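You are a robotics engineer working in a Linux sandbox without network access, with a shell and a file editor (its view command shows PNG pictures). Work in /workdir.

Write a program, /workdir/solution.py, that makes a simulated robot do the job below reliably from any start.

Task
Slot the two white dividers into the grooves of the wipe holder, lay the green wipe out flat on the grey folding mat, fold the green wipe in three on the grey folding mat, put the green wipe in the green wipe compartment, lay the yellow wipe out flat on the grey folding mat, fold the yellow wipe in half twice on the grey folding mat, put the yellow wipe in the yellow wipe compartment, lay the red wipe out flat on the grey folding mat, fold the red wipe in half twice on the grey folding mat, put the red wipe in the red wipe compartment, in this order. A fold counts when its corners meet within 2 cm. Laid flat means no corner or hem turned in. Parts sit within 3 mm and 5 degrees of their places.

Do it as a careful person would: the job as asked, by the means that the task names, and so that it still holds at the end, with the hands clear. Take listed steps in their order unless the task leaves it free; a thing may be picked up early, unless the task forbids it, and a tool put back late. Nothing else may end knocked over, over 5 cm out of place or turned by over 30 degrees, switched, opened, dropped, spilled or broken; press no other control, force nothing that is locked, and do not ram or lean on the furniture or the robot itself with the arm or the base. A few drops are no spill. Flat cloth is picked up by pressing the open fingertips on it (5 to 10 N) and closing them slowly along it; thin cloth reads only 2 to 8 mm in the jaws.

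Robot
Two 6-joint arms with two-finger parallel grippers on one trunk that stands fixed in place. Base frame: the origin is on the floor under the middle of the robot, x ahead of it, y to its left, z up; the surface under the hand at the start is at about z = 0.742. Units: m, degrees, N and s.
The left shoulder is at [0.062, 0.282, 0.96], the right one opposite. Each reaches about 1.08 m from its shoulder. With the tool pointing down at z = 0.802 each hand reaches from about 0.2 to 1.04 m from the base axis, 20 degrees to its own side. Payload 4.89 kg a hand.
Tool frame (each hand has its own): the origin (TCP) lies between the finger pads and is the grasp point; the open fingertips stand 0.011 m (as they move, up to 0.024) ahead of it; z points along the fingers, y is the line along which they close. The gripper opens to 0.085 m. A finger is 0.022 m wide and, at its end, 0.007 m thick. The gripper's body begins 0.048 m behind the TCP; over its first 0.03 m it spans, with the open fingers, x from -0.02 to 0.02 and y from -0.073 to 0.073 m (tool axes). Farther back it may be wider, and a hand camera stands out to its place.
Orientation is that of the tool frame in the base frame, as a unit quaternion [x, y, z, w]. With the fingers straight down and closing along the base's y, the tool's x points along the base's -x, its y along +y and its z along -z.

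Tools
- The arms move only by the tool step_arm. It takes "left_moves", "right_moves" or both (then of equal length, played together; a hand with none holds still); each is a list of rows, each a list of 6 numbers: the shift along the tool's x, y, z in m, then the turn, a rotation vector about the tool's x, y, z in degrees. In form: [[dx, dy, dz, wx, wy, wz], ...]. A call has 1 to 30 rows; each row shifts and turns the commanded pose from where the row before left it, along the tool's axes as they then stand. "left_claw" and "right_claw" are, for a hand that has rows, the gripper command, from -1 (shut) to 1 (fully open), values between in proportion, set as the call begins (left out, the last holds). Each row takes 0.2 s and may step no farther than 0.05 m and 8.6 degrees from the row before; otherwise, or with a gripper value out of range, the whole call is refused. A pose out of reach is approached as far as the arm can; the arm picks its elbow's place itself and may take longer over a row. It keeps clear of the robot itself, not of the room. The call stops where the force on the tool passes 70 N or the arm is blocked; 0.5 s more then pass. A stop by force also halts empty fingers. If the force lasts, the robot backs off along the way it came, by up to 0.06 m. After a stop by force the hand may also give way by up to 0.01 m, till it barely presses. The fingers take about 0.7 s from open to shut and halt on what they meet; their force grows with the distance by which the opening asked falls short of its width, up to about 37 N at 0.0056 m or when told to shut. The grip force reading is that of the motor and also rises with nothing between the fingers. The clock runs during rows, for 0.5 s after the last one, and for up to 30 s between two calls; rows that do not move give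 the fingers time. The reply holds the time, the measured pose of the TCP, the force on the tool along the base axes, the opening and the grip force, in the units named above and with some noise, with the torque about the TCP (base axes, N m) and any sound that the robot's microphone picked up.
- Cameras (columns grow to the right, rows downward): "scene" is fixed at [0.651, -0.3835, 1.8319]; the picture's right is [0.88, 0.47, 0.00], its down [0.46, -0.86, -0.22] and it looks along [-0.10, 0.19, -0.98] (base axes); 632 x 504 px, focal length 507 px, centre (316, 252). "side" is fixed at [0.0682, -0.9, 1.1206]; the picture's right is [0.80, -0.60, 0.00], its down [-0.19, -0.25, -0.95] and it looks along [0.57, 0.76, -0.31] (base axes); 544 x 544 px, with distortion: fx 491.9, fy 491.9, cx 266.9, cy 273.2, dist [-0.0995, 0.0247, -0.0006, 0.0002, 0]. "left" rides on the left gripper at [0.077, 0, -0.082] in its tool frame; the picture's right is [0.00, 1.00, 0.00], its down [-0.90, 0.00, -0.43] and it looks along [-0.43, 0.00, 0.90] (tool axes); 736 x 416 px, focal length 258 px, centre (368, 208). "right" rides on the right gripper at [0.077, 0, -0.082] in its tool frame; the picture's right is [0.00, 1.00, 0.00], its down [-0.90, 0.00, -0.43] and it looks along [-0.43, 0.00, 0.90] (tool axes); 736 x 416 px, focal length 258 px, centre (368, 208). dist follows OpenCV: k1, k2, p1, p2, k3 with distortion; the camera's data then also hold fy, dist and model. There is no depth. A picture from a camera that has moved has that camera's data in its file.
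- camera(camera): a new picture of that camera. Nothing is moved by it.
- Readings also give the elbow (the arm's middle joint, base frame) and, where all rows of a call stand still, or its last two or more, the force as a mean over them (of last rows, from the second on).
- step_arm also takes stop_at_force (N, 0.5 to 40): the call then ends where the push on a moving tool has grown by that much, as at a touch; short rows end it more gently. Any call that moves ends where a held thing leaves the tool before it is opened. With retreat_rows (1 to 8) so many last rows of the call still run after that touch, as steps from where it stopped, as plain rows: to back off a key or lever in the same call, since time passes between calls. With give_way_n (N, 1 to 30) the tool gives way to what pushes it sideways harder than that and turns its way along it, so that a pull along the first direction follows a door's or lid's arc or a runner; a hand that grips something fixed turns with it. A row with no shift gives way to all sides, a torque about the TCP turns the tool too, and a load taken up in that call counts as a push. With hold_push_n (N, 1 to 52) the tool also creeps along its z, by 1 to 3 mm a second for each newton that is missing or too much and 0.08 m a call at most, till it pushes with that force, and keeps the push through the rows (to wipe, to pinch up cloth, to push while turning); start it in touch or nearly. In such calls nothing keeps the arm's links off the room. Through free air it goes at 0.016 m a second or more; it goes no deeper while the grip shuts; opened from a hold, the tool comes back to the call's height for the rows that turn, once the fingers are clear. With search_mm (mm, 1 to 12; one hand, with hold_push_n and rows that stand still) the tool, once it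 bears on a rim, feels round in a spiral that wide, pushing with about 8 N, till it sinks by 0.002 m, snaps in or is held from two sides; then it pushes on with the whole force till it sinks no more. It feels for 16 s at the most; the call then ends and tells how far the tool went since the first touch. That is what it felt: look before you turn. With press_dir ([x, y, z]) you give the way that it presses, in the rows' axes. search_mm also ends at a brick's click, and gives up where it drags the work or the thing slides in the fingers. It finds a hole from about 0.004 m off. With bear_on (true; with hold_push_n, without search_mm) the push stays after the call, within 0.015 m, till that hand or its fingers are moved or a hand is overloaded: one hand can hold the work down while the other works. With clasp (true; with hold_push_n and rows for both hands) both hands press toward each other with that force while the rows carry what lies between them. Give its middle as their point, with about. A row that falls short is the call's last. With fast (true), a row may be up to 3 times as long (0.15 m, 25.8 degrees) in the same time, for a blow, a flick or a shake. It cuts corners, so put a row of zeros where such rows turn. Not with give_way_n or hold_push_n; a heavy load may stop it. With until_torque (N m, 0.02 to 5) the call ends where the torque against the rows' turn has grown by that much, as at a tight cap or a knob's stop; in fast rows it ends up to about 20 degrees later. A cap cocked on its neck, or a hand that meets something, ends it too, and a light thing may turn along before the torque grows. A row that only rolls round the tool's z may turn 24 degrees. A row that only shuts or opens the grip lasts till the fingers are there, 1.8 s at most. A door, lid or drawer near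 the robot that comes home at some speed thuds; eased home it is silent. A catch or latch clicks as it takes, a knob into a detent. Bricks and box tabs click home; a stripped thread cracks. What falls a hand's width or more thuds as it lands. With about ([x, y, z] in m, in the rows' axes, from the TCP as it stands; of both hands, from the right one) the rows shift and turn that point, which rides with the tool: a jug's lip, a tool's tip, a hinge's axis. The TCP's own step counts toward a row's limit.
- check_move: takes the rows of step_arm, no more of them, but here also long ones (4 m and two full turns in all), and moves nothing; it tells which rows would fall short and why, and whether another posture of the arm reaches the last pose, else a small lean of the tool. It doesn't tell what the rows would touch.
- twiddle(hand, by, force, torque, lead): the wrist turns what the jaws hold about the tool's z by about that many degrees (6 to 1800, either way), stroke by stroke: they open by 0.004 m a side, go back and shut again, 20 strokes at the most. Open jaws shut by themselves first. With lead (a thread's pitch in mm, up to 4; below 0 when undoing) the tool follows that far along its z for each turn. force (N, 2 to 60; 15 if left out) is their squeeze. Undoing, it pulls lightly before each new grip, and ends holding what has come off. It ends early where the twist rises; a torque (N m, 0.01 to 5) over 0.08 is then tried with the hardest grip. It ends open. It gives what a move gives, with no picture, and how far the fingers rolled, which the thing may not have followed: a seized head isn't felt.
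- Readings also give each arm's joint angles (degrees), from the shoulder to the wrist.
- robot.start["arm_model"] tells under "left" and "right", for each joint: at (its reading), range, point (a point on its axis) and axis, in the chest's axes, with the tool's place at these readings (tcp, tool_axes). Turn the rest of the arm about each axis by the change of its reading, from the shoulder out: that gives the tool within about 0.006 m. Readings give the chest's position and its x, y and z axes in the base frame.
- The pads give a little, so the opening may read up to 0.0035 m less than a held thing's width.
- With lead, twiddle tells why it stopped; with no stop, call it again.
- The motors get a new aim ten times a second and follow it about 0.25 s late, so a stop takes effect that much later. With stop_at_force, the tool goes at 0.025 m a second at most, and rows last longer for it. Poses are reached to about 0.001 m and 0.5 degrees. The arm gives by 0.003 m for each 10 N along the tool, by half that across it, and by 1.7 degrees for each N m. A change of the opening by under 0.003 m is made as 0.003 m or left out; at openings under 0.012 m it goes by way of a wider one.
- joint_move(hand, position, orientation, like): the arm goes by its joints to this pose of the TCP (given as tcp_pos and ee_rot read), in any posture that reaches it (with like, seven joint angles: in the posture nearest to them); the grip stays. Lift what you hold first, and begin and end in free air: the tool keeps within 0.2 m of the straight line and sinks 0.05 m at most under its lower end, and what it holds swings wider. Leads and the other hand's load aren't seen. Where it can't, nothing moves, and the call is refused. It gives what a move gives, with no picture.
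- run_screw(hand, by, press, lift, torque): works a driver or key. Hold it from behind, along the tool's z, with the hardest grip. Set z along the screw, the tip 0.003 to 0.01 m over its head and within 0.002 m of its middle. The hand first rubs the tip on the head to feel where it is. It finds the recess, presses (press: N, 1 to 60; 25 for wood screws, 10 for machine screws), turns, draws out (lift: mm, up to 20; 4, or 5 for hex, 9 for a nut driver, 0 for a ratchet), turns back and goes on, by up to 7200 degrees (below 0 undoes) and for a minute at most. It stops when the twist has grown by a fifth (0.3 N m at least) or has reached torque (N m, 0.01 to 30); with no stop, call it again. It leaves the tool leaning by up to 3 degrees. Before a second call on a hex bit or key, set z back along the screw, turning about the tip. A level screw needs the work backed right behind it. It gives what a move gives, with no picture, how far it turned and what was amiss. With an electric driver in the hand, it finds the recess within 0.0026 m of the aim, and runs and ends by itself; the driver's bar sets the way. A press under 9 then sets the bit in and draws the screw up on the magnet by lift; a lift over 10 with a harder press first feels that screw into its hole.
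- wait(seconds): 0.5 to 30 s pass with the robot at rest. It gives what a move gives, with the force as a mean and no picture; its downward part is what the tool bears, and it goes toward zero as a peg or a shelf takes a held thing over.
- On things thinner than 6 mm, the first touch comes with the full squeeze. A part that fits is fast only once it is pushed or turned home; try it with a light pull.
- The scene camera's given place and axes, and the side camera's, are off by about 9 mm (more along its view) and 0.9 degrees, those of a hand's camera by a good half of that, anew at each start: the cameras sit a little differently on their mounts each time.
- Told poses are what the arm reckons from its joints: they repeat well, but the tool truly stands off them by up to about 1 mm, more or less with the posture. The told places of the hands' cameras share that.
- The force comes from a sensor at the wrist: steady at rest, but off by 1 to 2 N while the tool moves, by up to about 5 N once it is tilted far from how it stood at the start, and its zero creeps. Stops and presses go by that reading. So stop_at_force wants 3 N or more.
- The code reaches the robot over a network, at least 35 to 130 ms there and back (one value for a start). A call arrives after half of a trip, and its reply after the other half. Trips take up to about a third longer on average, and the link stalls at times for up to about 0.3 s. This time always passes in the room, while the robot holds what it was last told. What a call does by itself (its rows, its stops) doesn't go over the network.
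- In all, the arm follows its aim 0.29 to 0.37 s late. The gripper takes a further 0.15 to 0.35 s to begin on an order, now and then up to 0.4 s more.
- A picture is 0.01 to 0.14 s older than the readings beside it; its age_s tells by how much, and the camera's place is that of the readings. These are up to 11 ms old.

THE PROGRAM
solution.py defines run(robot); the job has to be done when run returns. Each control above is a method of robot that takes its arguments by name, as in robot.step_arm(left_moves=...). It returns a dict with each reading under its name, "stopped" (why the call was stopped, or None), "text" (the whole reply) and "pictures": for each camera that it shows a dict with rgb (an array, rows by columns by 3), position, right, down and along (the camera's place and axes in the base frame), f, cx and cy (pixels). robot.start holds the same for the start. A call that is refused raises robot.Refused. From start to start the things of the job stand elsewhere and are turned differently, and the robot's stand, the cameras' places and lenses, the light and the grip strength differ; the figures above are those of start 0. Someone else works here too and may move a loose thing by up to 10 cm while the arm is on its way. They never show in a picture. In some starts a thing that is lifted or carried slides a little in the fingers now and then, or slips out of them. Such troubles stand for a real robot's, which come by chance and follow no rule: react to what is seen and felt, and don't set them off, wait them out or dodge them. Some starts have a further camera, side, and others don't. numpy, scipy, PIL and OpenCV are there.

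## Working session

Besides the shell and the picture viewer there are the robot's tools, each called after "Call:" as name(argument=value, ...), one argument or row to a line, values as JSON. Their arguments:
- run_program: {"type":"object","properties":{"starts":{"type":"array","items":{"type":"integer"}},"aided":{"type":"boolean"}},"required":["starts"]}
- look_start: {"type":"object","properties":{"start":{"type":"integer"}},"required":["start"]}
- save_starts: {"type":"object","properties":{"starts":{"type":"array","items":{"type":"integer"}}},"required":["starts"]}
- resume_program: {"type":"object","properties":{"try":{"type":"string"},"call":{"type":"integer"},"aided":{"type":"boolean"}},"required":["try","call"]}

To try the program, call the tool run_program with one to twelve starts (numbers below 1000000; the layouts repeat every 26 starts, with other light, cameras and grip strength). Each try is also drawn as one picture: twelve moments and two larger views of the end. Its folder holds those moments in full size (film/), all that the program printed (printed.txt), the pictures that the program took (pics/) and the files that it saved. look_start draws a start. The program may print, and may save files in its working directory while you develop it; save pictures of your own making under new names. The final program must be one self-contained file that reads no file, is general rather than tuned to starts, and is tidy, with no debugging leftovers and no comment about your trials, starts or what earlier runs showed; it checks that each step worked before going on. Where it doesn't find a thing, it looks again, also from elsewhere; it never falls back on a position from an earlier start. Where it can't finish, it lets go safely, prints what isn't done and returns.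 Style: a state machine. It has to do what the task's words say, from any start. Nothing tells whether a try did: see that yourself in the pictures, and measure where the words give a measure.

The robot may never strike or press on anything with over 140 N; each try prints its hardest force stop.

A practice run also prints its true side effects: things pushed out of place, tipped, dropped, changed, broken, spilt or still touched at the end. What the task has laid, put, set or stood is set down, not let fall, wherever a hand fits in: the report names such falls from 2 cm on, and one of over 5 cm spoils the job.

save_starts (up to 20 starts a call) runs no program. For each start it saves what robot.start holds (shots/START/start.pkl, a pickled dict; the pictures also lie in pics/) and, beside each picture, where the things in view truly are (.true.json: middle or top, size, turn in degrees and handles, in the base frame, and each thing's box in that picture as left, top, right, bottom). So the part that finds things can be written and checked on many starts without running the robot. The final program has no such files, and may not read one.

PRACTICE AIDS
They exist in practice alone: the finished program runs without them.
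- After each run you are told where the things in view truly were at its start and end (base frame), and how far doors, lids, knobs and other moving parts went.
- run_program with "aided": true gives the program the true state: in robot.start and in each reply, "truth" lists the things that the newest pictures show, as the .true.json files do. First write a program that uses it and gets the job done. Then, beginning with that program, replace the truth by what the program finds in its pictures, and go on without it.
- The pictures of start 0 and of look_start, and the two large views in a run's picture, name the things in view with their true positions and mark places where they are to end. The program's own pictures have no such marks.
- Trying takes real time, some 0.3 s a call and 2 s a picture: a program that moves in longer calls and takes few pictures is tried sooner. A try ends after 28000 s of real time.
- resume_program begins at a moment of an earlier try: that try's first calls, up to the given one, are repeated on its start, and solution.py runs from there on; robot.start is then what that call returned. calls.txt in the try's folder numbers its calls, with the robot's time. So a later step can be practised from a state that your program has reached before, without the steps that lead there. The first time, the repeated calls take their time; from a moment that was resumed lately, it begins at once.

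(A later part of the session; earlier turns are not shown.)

```bash
cd /workdir && cat src/k_job.py src/dbg.py dev/one.py dev/plan.py dev/e42.py dev/full.py
```

```text
# ---------------------------------------------------------------- the job

class State(Enum):
    SURVEY = auto()
    CHECK_SLOT = auto()
    TAKE_DIVIDER = auto()
    SLOT_DIVIDER = auto()
    INSPECT_WIPE = auto()
    DRAW_OUT = auto()
    SPREAD = auto()
    STROKE = auto()
    FOLD = auto()
    CHECK_FOLD = auto()
    TAKE_CORNER = auto()
    FOLD_AGAIN = auto()
    STOW = auto()
    CHECK_STOWED = auto()
    DONE = auto()
    GIVE_UP = auto()


# How often a state may be entered for one divider or wipe, and where to go on when it fails.
LIMITS = {State.SURVEY: (3, State.SURVEY),
          State.CHECK_SLOT: (10, State.CHECK_SLOT),
          State.TAKE_DIVIDER: (6, State.CHECK_SLOT),
          State.SLOT_DIVIDER: (6, State.CHECK_SLOT),
          State.INSPECT_WIPE: (70, State.INSPECT_WIPE),
          State.DRAW_OUT: (15, State.INSPECT_WIPE),
          State.SPREAD: (25, State.INSPECT_WIPE),
          State.STROKE: (12, State.INSPECT_WIPE),
          State.FOLD: (14, State.INSPECT_WIPE),
          State.CHECK_FOLD: (40, State.INSPECT_WIPE),
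          State.TAKE_CORNER: (20, State.INSPECT_WIPE),
          State.FOLD_AGAIN: (14, State.INSPECT_WIPE),
          State.STOW: (8, State.CHECK_FOLD),
          State.CHECK_STOWED: (8, State.CHECK_STOWED)}


class Job:
    """The state machine. Each state's method does one step and returns the next state."""

    def __init__(self, robot):
        self.cell = Cell(robot)
        self.cloth, self.dividers = Cloth(self.cell), Dividers(self.cell)
        self.slots, self.colours = list(range(len(SLOTS))), list(FOLDS)
        self.visits = Counter()
        self.previous = None
        self.flattener = self.folder = self.sheet = self.grips = None
        self.folds = 0

    def run(self, state=State.SURVEY):
        while state in LIMITS:
            limit, on_failure = LIMITS[state]
            self.visits[state] += 1
            if self.visits[state] > limit:
                break
            log('STATE', state.name, self.colours[:1], round(self.cell.arms.reading['t']))  #DBG
            try:
                following = getattr(self, state.name.lower())()
            except (StepFailed, self.cell.robot.Refused) as failure:
                print(f"{state.name.lower().replace('_', ' ')}: {failure}")
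                log('FAILED', failure)  #DBG
                self.free_hands()
                following = on_failure
            self.previous, state = state, following
        self.finish()

    def free_hands(self):
        try:
            if self.slots:
                self.dividers.let_go()
            else:
                self.cloth.let_go()
        except (StepFailed, self.cell.robot.Refused) as failure:
            print(f"letting go: {failure}")

    def finish(self):
        self.free_hands()
        try:
            self.cell.travel({h: self.cell.parked(h) for h in HANDS})
        except (StepFailed, self.cell.robot.Refused) as failure:
            print(f"parking: {failure}")
        left_over = [f"divider {k + 1}" for k in self.slots] + [f"the {colour} wipe" for colour in self.colours]
        print("Not done: " + ", ".join(left_over) if left_over else "Done.")
        log('END', left_over, round(self.cell.arms.reading['t']))  #DBG

    def next_thing(self):
        self.visits.clear()
        if self.slots:
            return State.TAKE_DIVIDER
        if not self.colours:
            return State.DONE
        self.flattener = Flattener(self.cell, self.cloth, self.colours[0])
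        self.folder = Folder(self.cell, self.cloth, self.colours[0])
        return State.INSPECT_WIPE

    def survey(self):
        self.cell.survey()
        return self.next_thing()

    def take_divider(self):
        self.dividers.pick(self.dividers.locate())
        return State.SLOT_DIVIDER

    def slot_divider(self):
        self.dividers.insert(self.slots[0], self.visits[State.SLOT_DIVIDER] - 1)
        return State.CHECK_SLOT

    def check_slot(self):
        if not self.dividers.is_seated(self.slots[0]):
            return State.TAKE_DIVIDER
        self.slots.pop(0)
        return self.next_thing()

    def find_wipe(self):
        """The wipe's outline: over the mat first, then all over the table, and from close by."""
        cell, colour = self.cell, self.colours[0]
        for hand, place in (("left", (0.0, 0.0)), ("left", (0.1, 0.3)), ("right", (0.05, -0.35)), ("left", (0.3, 0.0))):
            view = cell.look_at(hand, cell.mat.place(place), 0.45)
            shape, whole = wipe_shape(view, colour, cell.holder, cell.mat.origin)
            if whole and dist(shape.middle, cell.mat.origin) < 0.15:
                return shape
            shape, _ = wipe_shape(view, colour, cell.holder, cell.mat.place((0.15, 0.0)), 0.6)
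            if shape:
                hand = "left" if cell.mat.local(shape.middle)[1] > -0.1 else "right"
                view = cell.look_at(hand, shape.middle, 0.36, heading(shape.middle - cell.arms.shoulder[hand][:2]))
                shape, _ = wipe_shape(view, colour, cell.holder, shape.middle, 0.3)
                if shape:
                    return shape
        raise StepFailed(f"the {colour} wipe was not found")

    def inspect_wipe(self):
        mat, shape = self.cell.mat, self.find_wipe()
        dbg_fold(self.cell, self.colours[0], 'look0')  #DBG
        sheet = self.sheet = Sheet(shape)
        on_mat = np.all(np.abs(mat.local(shape.points)) < np.add(MAT_HALF, 0.004))
        log('SHEET', (1000 * sheet.sides).round(), 'miss', (1000 * sheet.missing).round(), 'dent', (1000 * sheet.dents).round(), round(1000 * sheet.skew), on_mat)  #DBG
        if sheet.is_flat() and on_mat and sheet.is_square_to(mat):
            return State.FOLD
        if sheet.is_open() and on_mat and MOST_MISSING <= sheet.missing.max() < 0.035 and self.previous is not State.STROKE:
            return State.STROKE
        if dist(shape.middle, mat.origin) > 0.2 or self.flattener.is_stuck(shape):
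            return State.DRAW_OUT
        self.grips = self.flattener.spreading_grips(shape)
        return State.SPREAD if self.grips else State.DRAW_OUT

    def draw_out(self):
        self.flattener.draw_out(self.sheet.shape)
        return State.INSPECT_WIPE

    def spread(self):
        self.flattener.spread(self.sheet.shape, self.grips)
        return State.INSPECT_WIPE

    def stroke(self):
        self.flattener.stroke_corners(self.sheet)
        return State.INSPECT_WIPE

    def fold(self):
        self.folder.fold(self.sheet)
        self.folds, self.flattener.top_corner = 1, self.folder.top_corner(stowed=False)
        return State.CHECK_FOLD

    def check_fold(self):
        self.sheet = self.folder.measure(self.folds)
        return State.TAKE_CORNER if self.cell.keeper else State.STOW

    def take_corner(self):
        return State.FOLD_AGAIN if self.folder.take_corner(self.sheet) else State.CHECK_FOLD

    def fold_again(self):
        self.folder.fold_in_half_again(self.sheet)
        self.folds = 2
        return State.CHECK_FOLD

    def stow(self):
        self.folder.stow(self.sheet)
        return State.CHECK_STOWED

    def check_stowed(self):
        if not self.folder.is_stowed():
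            print(f"the {self.colours[0]} wipe does not lie well in its compartment")
            self.flattener.top_corner = self.folder.top_corner(stowed=True)
            return State.INSPECT_WIPE
        self.colours.pop(0)
        return self.next_thing()


def run(robot):
    Job(robot).run()

import time, pickle, os, sys, json  #DBG
np.set_printoptions(precision=4, suppress=True, linewidth=200)
T0 = time.time()
def log(*a):
    with open('log.txt', 'a') as f: print(f'[{time.time()-T0:5.0f}]', *a, file=f)
NCALL = [0]
def dbg_move(arms, part, t_real, t_sim, options):
    L = arms.reading
    for t in L.get('truth') or []:
        if t['name'].endswith('wipe'): TRUTH[t['name']] = t
    s = ' '.join(f"{h[0]} {L[h+'_tcp_pos']} e{1000*dist(L[h+'_tcp_pos'],part[h][-1].pos):.0f} F{L[h+'_force']} o{L[h+'_opening']}" for h in part)
    extra = [l for l in L['text'].split('\n') if not (l.startswith(('t:', 'left_', 'right_', 'chest', 'truth')) or 'joints allow' in l)]
    log(f"  t={L['t']:.1f} ({L['t']-t_sim:.1f}s, real {time.time()-t_real:.1f})", s, options or '', (L['stopped'] or '')[:110], [e[:200] for e in extra if not L['stopped'] or e[:30] not in L['stopped']] or '')
def truth_of(reply, name):
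    return [t for t in (reply.get('truth') or []) if t['name'] == name]
def save_img(name, rgb):
    cv2.imwrite(name + '.jpg', np.ascontiguousarray(rgb[..., ::-1]), [cv2.IMWRITE_JPEG_QUALITY, 92])
def save_pkl(name, obj):
    pickle.dump(obj, open(name + '.pkl', 'wb'))
TRUTH = {}
NLOOK = [0]
def dbg_look(cell, view, reply):
    NLOOK[0] += 1
    TRUTH.pop('white divider', None)
    for t in reply.get('truth') or []:
        if t['name'] == 'white divider': TRUTH.setdefault(t['name'], []).append(t)
        else: TRUTH[t['name']] = t
    pic = dict(view.picture); pic['rgb'] = np.asarray(reply['pictures'][view.name]['rgb'])
    save_pkl(f'look{NLOOK[0]:03d}_{view.name}', {'pic': pic, 'name': view.name, 'error': cell.errors[view.name], 'gains': cell.gains[view.name], 'truth': dict(TRUTH), 'mat': cell.mat and (cell.mat.origin, cell.mat.turn), 'holder': cell.holder and (cell.holder.origin, cell.holder.turn), 't': cell.arms.reading['t']})
    log('look', NLOOK[0], view.name)
def dbg_wipe(cell, colour, tag):
    t = TRUTH.get(colour + ' wipe')
    if t:
        c = np.array(t['own_corners'])
        log('TRUTH', tag, colour, 'open', t['lies_open'], 'top', t['top_z'], 'sides', [round(dist(c[i], c[(i+1) % 4]), 3) for i in range(4)], (c - at(cell.mat.origin, 0.741)).round(3).tolist())
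def guarded(f):
    def g(robot):
        try: f(robot)
        except Exception:
            import traceback; log(traceback.format_exc()); print('EXC', traceback.format_exc()[-200:])
    return g
NSNAP = [0]
def snap(robot, hand, crop=True):
    p = np.asarray(robot.camera(camera=hand)['pictures'][hand]['rgb']); NSNAP[0] += 1
    save_img(f'snap{NSNAP[0]:02d}', p[110:340, 208:528] if crop is True else p[crop] if crop else p)
P = dict(snaps=False, film='', tents=False, gfar=-0.004, gbite=0.04, lead=0.05, gtug=0.0, gside=0.02)
def start_number():
    try: return int(os.getcwd().split('start')[-1])
    except ValueError: return 0
def dbg_fold(cell, colour, tag):
    t = TRUTH.get(colour + ' wipe')
    if not t: return
    c = 1000 * (np.array(t['own_corners']) - at(cell.mat.origin, 0.741))
    d = c[:, None] - c[None]; d2 = np.linalg.norm(d[..., :2], axis=-1); d3 = np.linalg.norm(d, axis=-1)
    near = (d2 < 45)
    log('TRUE', tag, colour[0], t['lies_open'], ' '.join('%.0f,%.0f,%.0f' % tuple(p) for p in c), 'max2d %.0f 3d %.0f' % (d2[near].max(), d3[near].max()) if near.sum() > 4 else '')
def dbg_hang(cloth, hand, tag):
    tip = cloth.arms.measured(hand).tip
    for t in cloth.arms.reading.get('truth') or []:
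        if t['name'].endswith('wipe') and t['name'][:-5] == P.get('colour'):
            log('HANG', tag, ' '.join('%.0f,%.0f,%.0f' % tuple(p) for p in 1000 * (np.array(t['own_corners']) - tip)))
def dbg_now(cell, colour, tag):
    for t in cell.arms.reading.get('truth') or []:
        if t['name'].endswith('wipe'): TRUTH[t['name']] = t
    dbg_fold(cell, colour, tag)
def dbg_stage(cloth, grips):
    R = cloth.arms.reading
    log('STAGE', ' '.join('%s o%.0f F%.0f T%.2f' % (h[0], 1000 * R[h + '_opening'], R[h + '_force'][2], np.array(R[h + '_torque'])[:2] @ toward(g.yaw)) for h, g in grips.items()))
    for h, g in grips.items():
        if P.get('tents') and isinstance(g, Ridge) and 0.020 < R[h + '_opening'] < 0.039:
            v = cloth.cell.look(h); log('TENT', h, NLOOK[0], round(1000 * R[h + '_opening']), json.dumps([*np.round(g.middle, 4), round(g.yaw, 1), g.lean]))
        if h[0] in P['film']: snap(cloth.cell.robot, h)

class OneJob(Job):
    forced = False
    def next_thing(self):
        if not P.get('dividers'): self.slots = []
        P['colour'] = self.colours[0] if self.colours else None
        return Job.next_thing(self)
    def inspect_wipe(self):
        if self.cell.arms.reading['t'] > P.get('until', 1e9): return State.DONE
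        return Job.inspect_wipe(self)
    def fold(self):
        if self.folder.attempts >= P.get('tries', 1) or self.cell.arms.reading['t'] > P.get('until', 1e9): return State.DONE
        return Job.fold(self)
    def check_fold(self):
        following = Job.check_fold(self)
        if P.get('force') == self.folds and not self.forced:
            self.forced = True
            raise StepFailed('forced')
        return following
    def stow(self):
        return Job.stow(self) if P.get('stow', True) else State.DONE
    def check_stowed(self):
        if P.get('force') == 'stowed' and not self.forced:
            self.forced = True
            log('OK?', self.folder.is_stowed(), 'forced')
            self.flattener.top_corner = self.folder.top_corner(stowed=True)
            return State.INSPECT_WIPE
        return Job.check_stowed(self)
def run(robot):
    k = start_number()
    job = OneJob(robot)
    job.colours, extra = PLAN[k]
    P.update(extra)
    if P.get('swing'):
        job.cell.arms.swing('left', job.cell.parked('left')); log('SWING', job.cell.arms.aim['left'])
    job.run()
run = guarded(run)
_m = Folder.is_true
def _t(self, *a):
    ok = _m(self, *a); log('VERDICT', ok)
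    return ok or P.get('lenient', False)
Folder.is_true = _t

PLAN = {k: (['green'], dict(until=170, snaps=False, lenient=True, rise=2.7)) for i, k in enumerate((24, 25, 7, 19, 14, 20, 12, 3, 0, 23, 2, 8))}

_stow = Folder.stow_strip
def _s(self, sheet):
    _stow(self, sheet)
    log('OK?', self.is_stowed())
    arms, y = self.arms, P['gbite'] * 0.62 - 0.145
    if P['pat'] == 'shut':
        self.cell.travel({'right': self.inside(0.0, (0.0, y + 0.012, FLOOR_Z + 0.06))[0]}, opening=0.0)
        arms.move({'right': self.inside(0.0, (0.0, y + 0.006, FLOOR_Z + 0.028), (0.0, y - 0.002, FLOOR_Z + 0.015), (0.0, y - 0.005, FLOOR_Z + 0.004))}, step=0.01, rest=1)
        snap(self.cell.robot, 'right')
        arms.move({'right': arms.aim['right'].raised(0.06)}, step=0.025)
    else:
        self.cell.travel({'right': self.inside(90.0, (0.0, y + 0.012, FLOOR_Z + 0.06))[0]}, opening=0.05)
        d = tip_shortfall(0.05)
        arms.move({'right': self.inside(90.0, (0.0, y + 0.006, FLOOR_Z + 0.028 - d), (0.0, y - 0.002, FLOOR_Z + 0.015 - d), (0.0, y - 0.005, FLOOR_Z + 0.004 - d))}, step=0.01, rest=1)
        snap(self.cell.robot, 'right')
        arms.move({'right': arms.aim['right'].raised(0.06)}, step=0.025)
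Folder.stow_strip = _s

UNTIL = 1000
_next, _inspect = Job.next_thing, Job.inspect_wipe
def _nt(self):
    P['colour'] = self.colours[0] if self.colours else None
    return _next(self)
def _in(self):
    if self.cell.arms.reading['t'] > UNTIL: return State.DONE
    return _inspect(self)
Job.next_thing, Job.inspect_wipe = _nt, _in
run = guarded(run)
_m = Folder.is_true
def _t(self, *a):
    ok = _m(self, *a); log('VERDICT', ok)
    return ok
Folder.is_true = _t
```

```bash
cd /workdir && sed -n 72,102p src/j_fold.py; cat src/c_camera.py src/d_survey.py
```

```text
        self.crest = float(np.clip(cell.mat.origin[0] - cell.mat.origin[1] - 0.41, 0.035, 0.12))     # the mat's y of the first fold in half
        self.attempts = 0
        self.misses = 0         # of the overhanging corner
        self.curled_up = False  # it stood too high for the fingers at the last miss
        self.inset = 0.0        # how far from that corner the right hand holds the hems

    def is_true(self, sheet, view, z, folds, frame, tolerance):
        """Whether the wipe looks as it should after so many folds. The frame has its own corners at the far right."""
        corners = sheet.in_frame(frame)
        excess = sheet.size_in(frame) - self.side * np.array(FOLDS[self.colour][folds])[:, None]
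        blunt = max(-sheet.shape.depth(corner) for corner in (corners[1:3] if self.cell.keeper else corners))
        setback = max(top_layer_setback(view, z, sheet.shape, corners, k) for k in (range(4) if self.in_three else [1]))
        log('SIZE', folds, (1000 * excess).round().tolist(), 'blunt %.0f setback %.0f' % (1000 * blunt, 1000 * setback), 'dent', (1000 * sheet.dents).round())  #DBG
        worst = max(-excess.min() / tolerance.small, excess.max() / tolerance.large, sheet.dents.max() / tolerance.blunt,
                    blunt / tolerance.blunt, setback / tolerance.setback)
        return worst < np.interp(self.attempts, (3, 8), (1.0, 1.25))

    def measure(self, folds):
        """The folded wipe's outline, seen from straight above the last fold, which stands up."""
        if self.in_three:
            target, height, yaw = (0.10, 0.0), 0.36, 0.0
        elif folds == 1:
            target, height, yaw = (-0.08, self.crest - 0.07), 0.30, 90.0
        else:
            target, height, yaw = (-0.02, self.crest - 0.07), 0.24, -90.0
        mat, z = self.cell.mat, MAT_Z + 2 * folds * PLY
        view = self.cell.look_at("right", mat.place(target), height, mat.turn + yaw)
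        shape, whole = wipe_shape(view, self.colour, self.cell.holder, mat.origin, z=z)
        dbg_fold(self.cell, self.colour, f'look{folds}')  #DBG
        if not whole:
            raise StepFailed("the folded wipe is not in view")

# ---------------------------------------------------------------- cameras

MAT_Z = 0.741
CELL = 0.001                # metres per pixel of a top view
FINGER_SHADE = np.array([(0, 416), (0, 400), (175, 325), (250, 247), (292, 247), (292, 300), (262, 380),
                         (474, 380), (444, 300), (444, 247), (492, 247), (565, 325), (736, 400), (736, 416)])


class View:
    """A picture with its camera. `error` holds the camera's shift and turn on its mount,
    in its own axes, and the share by which its focal length is off."""

    def __init__(self, name, picture, error):
        self.name, self.picture, self.rgb = name, picture, np.asarray(picture["rgb"])
        told = np.column_stack([picture[k] for k in ("right", "down", "along")])
        self.axes = told @ Rotation.from_rotvec(error[3:6]).as_matrix()
        self.position = np.asarray(picture["position"]) + told @ error[:3]
        self.centre = np.array([picture["cx"], picture["cy"]]) - 0.5
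        self.focal = picture["f"] * (1 + error[6])

    def with_error(self, error):
        return View(self.name, self.picture, error)

    def project(self, points):
        local = (np.asarray(points) - self.position) @ self.axes
        return self.centre + self.focal * local[..., :2] / np.maximum(local[..., 2:], 1e-3)

    def rays(self, pixels):
        flat = (np.asarray(pixels, float) - self.centre) / self.focal
        return np.concatenate([flat, np.ones_like(flat[..., :1])], axis=-1) @ self.axes.T

    def on_plane(self, pixels, z):
        rays = self.rays(pixels)
        return self.position + rays * (np.asarray(z)[..., None] - self.position[2]) / rays[..., 2:]

    def clear(self):
        """1 where the picture shows the room, 0 where the hand's own fingers are."""
        mask = np.ones(self.rgb.shape[:2], np.float32)
        if self.name in HANDS:
            cv2.fillPoly(mask, [FINGER_SHADE.astype(np.int32)], 0.0)
            if self.picture.get("opening", FULL_OPENING) < 0.08:
                mask[228:, 250:492] = 0.0
        return mask

    def sample(self, image, points):
        pixels = self.project(points).astype(np.float32)
        return cv2.remap(np.asarray(image, np.float32), pixels[..., 0], pixels[..., 1], cv2.INTER_LINEAR)


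@dataclass(frozen=True)
class Frame:
    """A place and a turn (degrees) on the table."""
    origin: np.ndarray
    turn: float = 0.0

    def direction(self, local):
        local = np.asarray(local, float)
        return local[..., :1] * toward(self.turn) + local[..., 1:2] * toward(self.turn + 90)

    def place(self, local):
        return self.origin + self.direction(local)

    def local(self, points):
        shift = np.asarray(points)[..., :2] - self.origin
        return np.stack([shift @ toward(self.turn), shift @ toward(self.turn + 90)], axis=-1)


class TopView:
    """A picture redrawn as seen from straight above; columns run along x and rows along y."""

    def __init__(self, view, middle, half, z=MAT_Z, cell=CELL):
        self.view, self.cell = view, cell
        self.corner = np.asarray(middle, float)[:2] - half
        steps = np.arange(int(2 * half / cell)) * cell
        x, y = np.meshgrid(self.corner[0] + steps, self.corner[1] + steps)
        self.grid = np.dstack([x, y, np.full_like(x, z)])
        self.rgb = view.sample(view.rgb, self.grid)
        self.seen = view.sample(view.clear(), self.grid) > 0.99

    def to_table(self, pixels):
        return self.corner + np.asarray(pixels, float) * self.cell

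    def to_pixels(self, points):
        return (np.asarray(points)[..., :2] - self.corner) / self.cell

    def covered_by(self, frame, half_size):
        return np.all(np.abs(frame.local(self.grid)) <= half_size, axis=-1)


def lifted(points, z):
    points = np.asarray(points, float)
    return np.concatenate([points, np.full_like(points[..., :1], z)], axis=-1)


def rectangle(middle, half_size):
    return np.asarray(middle) + np.array([(-1, -1), (1, -1), (1, 1), (-1, 1)]) * np.asarray(half_size)


def find_edges(view, image, points, outward, z, reach, contrast):
    """Looks along `outward` from each point for a rise of the image; gives the pixels and which were found."""
    steps = np.linspace(-reach, reach, 2 * int(reach / 0.0004) + 1)
    lines = lifted(points[:, None] + outward[:, None] * steps[:, None], z)
    profile = view.sample(image, lines)
    slope = ndimage.gaussian_filter1d(profile, 2.5, axis=1, order=1, mode="nearest")
    best = np.clip(slope.argmax(axis=1), 1, len(steps) - 2)
    rows = np.arange(len(points))
    before, peak, after = (slope[rows, best + k] for k in (-1, 0, 1))
    offset = steps[best] + (steps[1] - steps[0]) * 0.5 * (after - before) / np.maximum(2 * peak - before - after, 1e-6)
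    rise = profile[rows, np.minimum(best + 6, len(steps) - 1)] - profile[rows, np.maximum(best - 6, 0)]
    found = (view.sample(view.clear(), lines).min(axis=1) > 0.99) & (rise > contrast) & (np.abs(offset) < reach)
    return view.project(lifted(points + outward * offset[:, None], z)), found


# ---------------------------------------------------------------- the holder and the mat

# The holder's frame has its origin where the line of the grooves crosses the middle wall.
FLOOR_Z = 0.7445
RIM_Z = 0.780
LABELS = {"red": (-0.091, -0.086), "yellow": (-0.091, 0.086), "green": (0.071, 0.0)}
LABEL_HALF = (0.030, 0.055)
WALL_LABEL = np.array([(0.135, -0.073, 0.749), (0.135, 0.073, 0.749), (0.135, 0.073, RIM_Z), (0.135, -0.073, RIM_Z)])     # it is green
COMPARTMENT_HALF = {"red": (0.084, 0.084), "yellow": (0.084, 0.084), "green": (0.064, 0.170)}
HOLDER_MIDDLE = (-0.020, 0.0)
HOLDER_HALF = (0.159, 0.174)
MAT_HALF = (0.170, 0.185)
MAT_TINT = (0.975, 0.995, 1.03)
HUES = {"red": (-25.0, 17.0), "yellow": (38.0, 70.0), "green": (80.0, 175.0), "wood": (19.0, 38.0)}
CAMERA_DOUBT = {"scene": [0.007] * 3 + [0.012] * 3 + [0.01], "hand": [0.003] * 3 + [0.006] * 3 + [0.008]}


def hue_and_saturation(rgb):
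    hsv = cv2.cvtColor(np.asarray(rgb, np.float32), cv2.COLOR_RGB2HSV)
    return wrap(hsv[..., 0]), hsv[..., 1]


def colour_mask(rgb, colour, least_saturation=0.24):
    hue, saturation = hue_and_saturation(rgb)
    low, high = HUES[colour]
    return (hue > low) & (hue < high) & (saturation > least_saturation) & (rgb.max(axis=-1) > 12)


def disc(radius):
    return cv2.getStructuringElement(cv2.MORPH_ELLIPSE, (2 * int(radius) + 1,) * 2)


def opened(mask, radius):
    return cv2.morphologyEx(mask.astype(np.uint8), cv2.MORPH_OPEN, disc(radius)) > 0


def closed(mask, radius):
    return cv2.morphologyEx(mask.astype(np.uint8), cv2.MORPH_CLOSE, disc(radius)) > 0


def grown(mask, radius):
    return cv2.dilate(mask.astype(np.uint8), disc(radius)) > 0


def outlines(mask):
    found, _ = cv2.findContours(mask.astype(np.uint8), cv2.RETR_EXTERNAL, cv2.CHAIN_APPROX_NONE)
    return sorted((c[:, 0].astype(np.float32) for c in found), key=cv2.contourArea, reverse=True)


def filled(outline, shape):
    return cv2.fillPoly(np.zeros(shape, np.uint8), [np.round(outline).astype(np.int32)], 1) > 0


def whole_table(view, z=MAT_Z, cell=0.002):
    return TopView(view, (0.7, 0.0), 0.8, z, cell)


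def find_holder(view):
    """The holder, from at least two of its coloured labels on their white sheets; or None."""
    top = whole_table(view, FLOOR_Z)
    _, saturation = hue_and_saturation(top.rgb)
    pale = (saturation < 0.25) & (top.rgb.min(axis=2) > 1.15 * np.median(top.rgb.mean(axis=2)[top.seen]))
    seen = {}
    for colour in LABELS:
        for outline in outlines(closed(opened(colour_mask(top.rgb, colour, 0.3), 1), 2))[:8]:
            middle, size, _ = cv2.minAreaRect(outline)
            label = filled(outline, pale.shape)
            fits = np.allclose(sorted(size), 2 * np.array(LABEL_HALF) / top.cell, rtol=0.2)
            if fits and pale[grown(label, 4) & ~grown(label, 2)].mean() > 0.5:
                seen[colour] = top.to_table(middle)
    if len(seen) < 2:
        return None
    model, found = np.array([LABELS[c] for c in seen]), np.array(list(seen.values()))
    a, b = model - model.mean(axis=0), found - found.mean(axis=0)
    turn = np.degrees(np.arctan2(cross(a.T, b.T).sum(), (a * b).sum()))
    holder = Frame(found.mean(axis=0) - Frame(np.zeros(2), turn).direction(model.mean(axis=0)), turn)
    return holder if np.abs(holder.place(model) - found).max() < 0.012 else None


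def find_mat(view):
    """The mat, as a dark grey rectangle with wood round it; or None."""
    top = whole_table(view, cell=0.005)
    _, saturation = hue_and_saturation(top.rgb)
    wood = colour_mask(top.rgb, "wood", 0.3) & top.seen
    if not wood.any():
        return None
    grey = (saturation < 0.25) & (top.rgb.max(axis=2) < 0.85 * np.median(top.rgb.max(axis=2)[wood])) & top.seen
    offsets = np.dstack(np.meshgrid(*[np.arange(-56, 57) * top.cell] * 2))
    best, mat = 1.25, None
    for turn in np.arange(-90.0, 90.0, 3.0):
        beyond = (np.abs(Frame(np.zeros(2), turn).local(offsets)) - MAT_HALF).max(axis=-1)
        inside, ring = (beyond < 0) & (beyond > -0.04), (beyond > 0) & (beyond < 0.012)
        score = (cv2.filter2D(grey.astype(np.float32), -1, inside / inside.sum())
                 + cv2.filter2D(wood.astype(np.float32), -1, ring / ring.sum()))
        _, peak, _, place = cv2.minMaxLoc(score)
        if peak > best:
            best, mat = peak, Frame(top.to_table(place), turn)
    return mat


class Marks:
    """Points along the edges of rectangles that lie at one height in a thing's own frame."""

    def __init__(self, middles, half_size, z, spacing, shade, contrast):
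        points, outward = [], []
        for middle in middles:
            corners = rectangle(middle, half_size)
            for a, b in zip(corners, np.roll(corners, -1, axis=0)):
                shares = np.linspace(0.08, 0.92, max(3, int(dist(a, b) / spacing)))
                points += [a + t * (b - a) for t in shares]
                outward += [-perp(unit(b - a))] * len(shares)
        self.points, self.outward = np.array(points), np.array(outward)
        self.z, self.shade, self.contrast = z, shade, contrast

    def misfit(self, view, frame, pixels, found):
        local = frame.local(view.on_plane(pixels[found], self.z))
        return ((local - self.points[found]) * self.outward[found]).sum(axis=1)

    def trace(self, view, frame, reaches=(0.014, 0.007, 0.004)):
        """Draws the frame onto the edges in the picture: the frame, the edge pixels, which were found."""
        image = self.shade(view.rgb.astype(np.float32))
        for reach in reaches:
            pixels, found = find_edges(view, image, frame.place(self.points), frame.direction(self.outward),
                                       self.z, reach, self.contrast)
            start = np.array([*frame.origin, frame.turn])

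            def residuals(x):
                stay = (x - start) / [0.02, 0.02, 5.0]
                return np.r_[self.misfit(view, Frame(x[:2], x[2]), pixels, found) / (reach / 5), stay]

            x = least_squares(residuals, start, loss="cauchy", x_scale=[1e-3, 1e-3, 0.3]).x
            frame = Frame(x[:2], x[2])
        return frame, pixels, found


HOLDER_MARKS = Marks(LABELS.values(), LABEL_HALF, FLOOR_Z, 0.008, lambda rgb: rgb.min(axis=2), 25)
MAT_MARKS = Marks([(0.0, 0.0)], MAT_HALF, MAT_Z, 0.015, lambda rgb: rgb[..., 0] - rgb[..., 2], 15)


def adjust(sightings, holder, mat):
    """Fits the holder, the mat and the cameras' errors to all edges seen.
    A sighting is (view, marks, pixels, found). Also gives the typical misfit."""
    cameras = sorted({view.name for view, *_ in sightings})
    doubt = np.concatenate([CAMERA_DOUBT["hand" if c in HANDS else "scene"] for c in cameras])

    def unpack(x):
        errors = {c: x[6 + 7 * k:13 + 7 * k] for k, c in enumerate(cameras)}
        return {HOLDER_MARKS: Frame(x[:2], x[2]), MAT_MARKS: Frame(x[3:5], x[5])}, errors

    def misfits(x):
        frames, errors = unpack(x)
        return np.concatenate([marks.misfit(view.with_error(errors[view.name]), frames[marks], pixels, found)
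                               for view, marks, pixels, found in sightings])

    x = np.r_[holder.origin, holder.turn, mat.origin, mat.turn, np.zeros(len(doubt))]
    scale = np.r_[[1e-3, 1e-3, 0.3] * 2, doubt]
    for noise in (0.004, 0.0007):
        x = least_squares(lambda x: np.r_[misfits(x) / noise, x[6:] / doubt], x, loss="soft_l1", x_scale=scale).x
    frames, errors = unpack(x)
    return frames[HOLDER_MARKS], frames[MAT_MARKS], errors, float(np.median(np.abs(misfits(x))))
```

```bash
cd /workdir && cat src/e_cell.py src/f_dividers.py
```

```text
# ---------------------------------------------------------------- the work cell

TRAVEL_Z = 0.90             # a TCP at this height clears everything on the table


class Cell:
    """The arms and the cameras, with what is known of the holder and the mat."""

    def __init__(self, robot):
        self.robot = robot
        self.arms = Arms(robot)
        self.errors = {name: np.zeros(7) for name in ("scene", *HANDS)}
        self.gains = {name: np.ones(3) for name in self.errors}
        self.holder = self.mat = None
        self.keeper = None      # a hand that keeps hold of a wipe while the other one works

    def look(self, camera):
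        reply = self.robot.camera(camera=camera)
        picture = dict(reply["pictures"][camera])
        picture["rgb"] = np.asarray(picture["rgb"], np.float32) * self.gains[camera].astype(np.float32)
        if camera in HANDS:
            picture["opening"] = self.arms.opening(camera)
        view = View(camera, picture, self.errors[camera])
        dbg_look(self, view, reply)  #DBG
        return view

    def travel(self, goals, opening=FULL_OPENING):
        """Takes empty hands to their goals. An arm that is held up backs out, and then takes a new posture."""
        arms = self.arms
        for attempt in range(3):
            self._lead(goals, opening)
            late = [h for h in goals if dist(arms.measured(h).pos, goals[h].pos) > 0.008]
            if not late:
                return
            log('LATE', late, attempt)  #DBG
            for hand in late:
                here = arms.aim[hand]
                arms.move({hand: here.shifted((np.clip(0.5 - here.pos[0], -0.06, 0.06), 0.0, 0.06))})
                if attempt == 1 and arms.aim[hand].pos[2] > TRAVEL_Z:
                    arms.swing(hand, self.parked(hand))
        raise StepFailed("a hand did not get to its place")

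    def _lead(self, goals, opening):
        """Up to a height that is clear, across, and down."""
        arms = self.arms
        low = {h: arms.aim[h].raised(max(0.0, TRAVEL_Z - 0.04 - arms.aim[h].pos[2])) for h in goals}
        if any(dist(low[h].pos, arms.aim[h].pos) > 0.02 for h in goals):
            arms.move({h: arms.within_reach(h, low[h]) for h in goals}, step=0.1, fast=True)
        paths = {}
        for h, goal in goals.items():
            over = [p.at_height(max(p.pos[2], TRAVEL_Z)) for p in (arms.aim[h], goal)]
            paths[h] = [arms.within_reach(h, p) for p in over] + [goal]
        arms.move(paths, step=0.13, opening=opening, fast=True)
        if any(dist(arms.measured(h).pos, goals[h].pos) > 0.008 for h in goals):
            arms.move(goals, step=0.13, fast=True)

    def parked(self, hand):
        """A pose beside the mat, out of the other hand's way."""
        middle = self.mat.origin if self.mat else (0.55, 0.0)
        return Pose(np.array([0.48, middle[1] + SIDE[hand] * 0.42, 1.05]))

    def make_room(self, goals):
        """The goals, with a hand that has nothing to do sent out of the way."""
        return {h: self.parked(h) for h in HANDS if h != self.keeper} | goals

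    def viewpoint(self, hand, target, height, yaw=0.0, z=MAT_Z):
        """The pose whose camera, `height` above the target, has it in the middle of its clear field."""
        shift = 0.077 - 0.19 * height
        pose = Pose(at(np.asarray(target)[:2] + shift * toward(yaw), z + height - 0.082), yaw)
        return self.arms.within_reach(hand, pose)

    def look_at(self, hand, target, height, yaw=0.0):
        """A picture from above the target, with the other hand out of the way."""
        self.travel(self.make_room({hand: self.viewpoint(hand, target, height, yaw)}))
        return self.look(hand)

    def survey(self):
        """Finds the holder and the mat, and calibrates the cameras on their edges."""
        self.travel({h: self.parked(h) for h in HANDS})
        views = self._first_sight()
        holder, mat = self.holder, self.mat
        rounds = [(mat.origin, 0.45, 0.0, holder.place((-0.03, 0.0)), 0.36, 0.0),
                  (mat.place((0.0, -0.08)), 0.30, -80.0, holder.place((-0.01, -0.08)), 0.24, -90.0),
                  (mat.place((-0.04, 0.06)), 0.26, 60.0, holder.place((-0.01, -0.02)), 0.22, 90.0)]
        for left_target, left_height, left_yaw, right_target, right_height, right_yaw in rounds:
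            self.travel({"left": self.viewpoint("left", left_target, left_height, left_yaw),
                         "right": self.viewpoint("right", right_target, right_height, right_yaw)})
            views += [self.look(h) for h in HANDS]
        holder = find_holder(views[-5]) or holder
        mat = find_mat(views[-6]) or mat
        sightings = []
        for view in views:
            guesses = (self.holder, self.mat) if view.name == "scene" else (holder, mat)
            for marks, guess in zip((HOLDER_MARKS, MAT_MARKS), guesses):
                _, pixels, found = marks.trace(view, guess)
                if found.sum() >= 12:
                    sightings.append((view, marks, pixels, found))
        holder, mat, errors, misfit = adjust(sightings, holder, mat)
        log('survey', holder, mat, {k: (v * 1000).round(1).tolist() for k, v in errors.items()}, misfit, [(v.name[0], int(f.sum())) for v, _, _, f in sightings])  #DBG
        if misfit > 0.001 or not set(HANDS) <= set(errors):
            raise StepFailed("the pictures of the holder and the mat do not agree")
        self.holder, self.mat = holder, mat
        self.errors.update(errors)
        for name in self.gains:
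            self._balance([v.with_error(self.errors[name]) for v in views if v.name == name])

    def _first_sight(self):
        """A rough idea of the holder and the mat: from the scene camera, else from the hands'."""
        views = [self.look("scene")]
        self.holder, self.mat = find_holder(views[0]), find_mat(views[0])
        if self.holder and self.mat:
            return views
        for hand, y in (("right", -0.35), ("right", -0.1), ("left", 0.1), ("left", 0.35)):
            view = self.look_at(hand, (0.6, y), 0.5)
            self.holder, self.mat = self.holder or find_holder(view), self.mat or find_mat(view)
            if self.holder and self.mat:
                return []
        raise StepFailed("the holder or the mat was not found")

    def _balance(self, views):
        """Takes out a camera's colour cast, with the grey mat as the reference."""
        tops = [TopView(view, self.mat.origin, 0.15, cell=0.005) for view in views]
        grey = np.concatenate([top.rgb[top.seen] for top in tops] or [np.zeros((0, 3))])
        if len(grey) > 200:
            grey = np.median(grey, axis=0)
            self.gains[views[0].name] *= grey.mean() / grey * MAT_TINT


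# ---------------------------------------------------------------- dividers

DIVIDER_LENGTH, DIVIDER_THICKNESS, DIVIDER_HEIGHT = 0.164, 0.004, 0.056
RACKED_TOP = 0.808
SEATED_TOP = 0.800
GRIP_DEPTH = 0.028          # fingertips below the divider's top edge
SLOTS = (0.086, -0.086)     # their middles along the line of the grooves
AIMS = ((0.0, 0.0), (0.0, 0.0), (0.002, 0.0), (-0.002, 0.0), (0.0, 0.0015), (0.0, -0.0015))     # off a slot, attempt by attempt


def whiteness(rgb):
    """High on white, low on wood, on black and on coloured things."""
    return 2 * rgb.min(axis=-1) - rgb.max(axis=-1)


def find_dividers(view, holder):
    """Frames (x along the length) of the top edges of the dividers that stand outside the holder."""
    top = whole_table(view, RACKED_TOP, 0.0015)
    ground = view.on_plane(view.project(top.grid), MAT_Z)
    wood = colour_mask(top.rgb, "wood", 0.3) & top.seen
    if not wood.any():
        return []
    on_table = filled(cv2.convexHull(np.argwhere(opened(wood, 3))[:, ::-1])[:, 0], wood.shape)
    tray = Frame(holder.place(HOLDER_MIDDLE), holder.turn)
    rim = view.on_plane(view.project(top.grid), RIM_Z)
    hidden = [np.all(np.abs(tray.local(p)) < np.add(HOLDER_HALF, 0.003), axis=-1) for p in (ground, rim)]
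    level = 0.62 * np.median(top.rgb.max(axis=2)[wood])
    white = (whiteness(top.rgb) > level) & top.seen & on_table & ~hidden[0] & ~hidden[1]
    frames = []
    for outline in outlines(closed(white, 1)):
        corners = top.to_table(cv2.boxPoints(cv2.minAreaRect(outline)))
        along, across = sorted((corners[1] - corners[0], corners[2] - corners[1]), key=np.linalg.norm, reverse=True)
        if 0.85 < np.linalg.norm(along) / DIVIDER_LENGTH < 1.25 and np.linalg.norm(across) < 0.04:
            middle = corners.mean(axis=0)
            away = unit(across) * np.sign(across @ (middle - view.position[:2]))
            middle = middle + away * max(0.0, np.linalg.norm(across) - DIVIDER_THICKNESS) / 2
            frames.append(Frame(middle, wrap(heading(along) - 90, 180) + 90))
    return frames


def trace_sides(view, frame, z):
    """The line of a divider's top edge, exactly, from a picture taken straight above it; or None."""
    image = whiteness(view.rgb)
    along = np.linspace(-0.065, 0.065, 27)
    for reach in (0.008, 0.003):
        sides = []
        for sign in (-1, 1):
            points = frame.place(np.c_[along, np.full_like(along, sign * DIVIDER_THICKNESS / 2)])
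            inward = np.tile(frame.direction((0.0, -sign)), (len(along), 1))
            pixels, found = find_edges(view, image, points, inward, z, reach, 25)
            sides.append((frame.local(view.on_plane(pixels, z)), found))
        found = sides[0][1] & sides[1][1]
        if found.sum() < 12:
            return None
        slope, offset = np.polyfit(*((sides[0][0] + sides[1][0])[found] / 2).T, 1)
        frame = Frame(frame.place((0.0, offset)), frame.turn + np.degrees(slope))
    return frame


def trace_divider(view, frame, z):
    """The same, with the frame's origin midway between the divider's ends."""
    frame = trace_sides(view, frame, z)
    if frame is None:
        return None
    ends = np.array([(-1.0, 0.0), (1.0, 0.0)])
    pixels, found = find_edges(view, whiteness(view.rgb), frame.place(ends * DIVIDER_LENGTH / 2), frame.direction(-ends), z, 0.014, 25)
    ends = view.on_plane(pixels, z)[:, :2]
    log('trace_divider', frame, found, dist(*ends))  #DBG
    if not found.all() or abs(dist(*ends) - DIVIDER_LENGTH) > 0.01:
        return None
    return Frame(ends.mean(axis=0), frame.turn)


class Dividers:
    """Takes dividers from their rack and slots them into the holder, with the right hand."""
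    HAND = "right"
    OPENING = 0.026

    def __init__(self, cell):
        self.cell, self.arms = cell, cell.arms
        self.taken_from = None

    def slot(self, index):
        return Frame(self.cell.holder.place((0.0, SLOTS[index])), self.cell.holder.turn + 90)

    def look_down_on(self, frame, z):
        """A picture from straight above the length of a divider."""
        pose = Pose(at(frame.place((0.008, 0.0)), z + 0.135), frame.turn)
        self.cell.travel({self.HAND: self.arms.within_reach(self.HAND, pose, level=True)})
        return self.cell.look(self.HAND)

    def locate(self):
        """The nearest divider that still stands in the rack."""
        cell, holder = self.cell, self.cell.holder
        for camera, target in (("right", (0.2, 0.0)), ("scene", None), ("right", (0.1, 0.25)), ("right", (0.0, -0.1))):
            pose = cell.parked("right") if target is None else cell.viewpoint("right", holder.place(target), 0.33, 90.0)
            cell.travel({"right": pose, "left": cell.parked("left")})
            frames = find_dividers(cell.look(camera), holder)
            log('dividers', frames)  #DBG
            for frame in sorted(frames, key=lambda f: dist(f.origin, holder.origin)):
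                exact = trace_divider(self.look_down_on(frame, RACKED_TOP), frame, RACKED_TOP)
                if exact:
                    return exact
        raise StepFailed("no standing divider was found")

    def holding(self):
        return 0.001 < self.arms.opening(self.HAND) < 0.008

    def carry(self, path, **options):
        stopped = self.arms.move({self.HAND: path}, **options)
        log('DIV', self.arms.opening(self.HAND), [(t['centre'], t['yaw'], t['tilt']) for t in self.arms.reading.get('truth') or [] if t['name'] == 'white divider'])  #DBG
        if not self.holding():
            raise StepFailed("the divider slipped from the fingers")
        return stopped

    def pick(self, frame):
        hand, arms = self.HAND, self.arms
        grasp = Pose.with_tip(at(frame.origin, RACKED_TOP - GRIP_DEPTH), frame.turn)
        self.cell.travel({hand: grasp.raised(0.045)}, opening=self.OPENING)
        if arms.move({hand: grasp}, stop_at_force=8):
            raise StepFailed("the fingers met something above the divider")
        arms.grip([hand], 0.0)
        self.taken_from = grasp
        self.carry(grasp.raised(0.052), step=0.015)

    def insert(self, index, attempt):
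        """Lowers the divider into its grooves, and lets go only once both its ends are in them."""
        hand, arms, slot = self.HAND, self.arms, self.slot(index)
        seated = Pose.with_tip(at(slot.place(AIMS[attempt % len(AIMS)]), SEATED_TOP - GRIP_DEPTH), slot.turn)
        self.carry([seated.shifted(at(slot.direction((0.0, -0.03)), 0.062)), seated.raised(0.052)], step=0.03, ease=2)
        self.carry(seated.raised(-0.004), stop_at_force=8)
        if arms.aim[hand].pos[2] > seated.pos[2] + 0.011:
            raise StepFailed("the divider does not enter its grooves")
        arms.grip([hand], None, rest=3, hold_push_n=15)
        arms.grip([hand], self.OPENING)
        arms.move({hand: seated.raised(0.06)})

    def is_seated(self, index):
        """Looks whether a divider stands in the slot, then presses both its ends home and feels their height."""
        hand, arms, slot = self.HAND, self.arms, self.slot(index)
        found = trace_sides(self.look_down_on(slot, SEATED_TOP), slot, SEATED_TOP)
        log('seated', found and slot.local(found.origin), TRUTH.get('white divider'))  #DBG
        if not found or abs(slot.local(found.origin)[1]) > 0.003 or abs(wrap(found.turn - slot.turn)) > 2.5:
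            return False
        heights = []
        for along in (-0.055, 0.055):
            top = Pose.with_tip(at(slot.place((along, FINGER / 2)), SEATED_TOP), slot.turn)
            arms.move({hand: top.raised(0.03)}, opening=0.0)
            arms.move({hand: top.raised(-0.008)}, stop_at_force=12)
            heights.append(arms.measured(hand).tip[2])
            arms.move({hand: top.raised(0.03)})
        log('HEIGHTS', np.round(heights, 4))  #DBG
        return np.abs(np.subtract(heights, SEATED_TOP)).max() < 0.003

    def let_go(self):
        """Frees the hand after a mishap. A divider that it still holds goes back where it was taken."""
        hand, arms = self.HAND, self.arms
        if self.holding():
            above = self.taken_from.raised(0.07)
            arms.move({hand: [arms.aim[hand].at_height(above.pos[2]), above]}, step=0.03)
            arms.move({hand: self.taken_from.raised(-0.004)}, stop_at_force=15)
        if arms.opening(hand) < self.OPENING:
            arms.grip([hand], self.OPENING)
```

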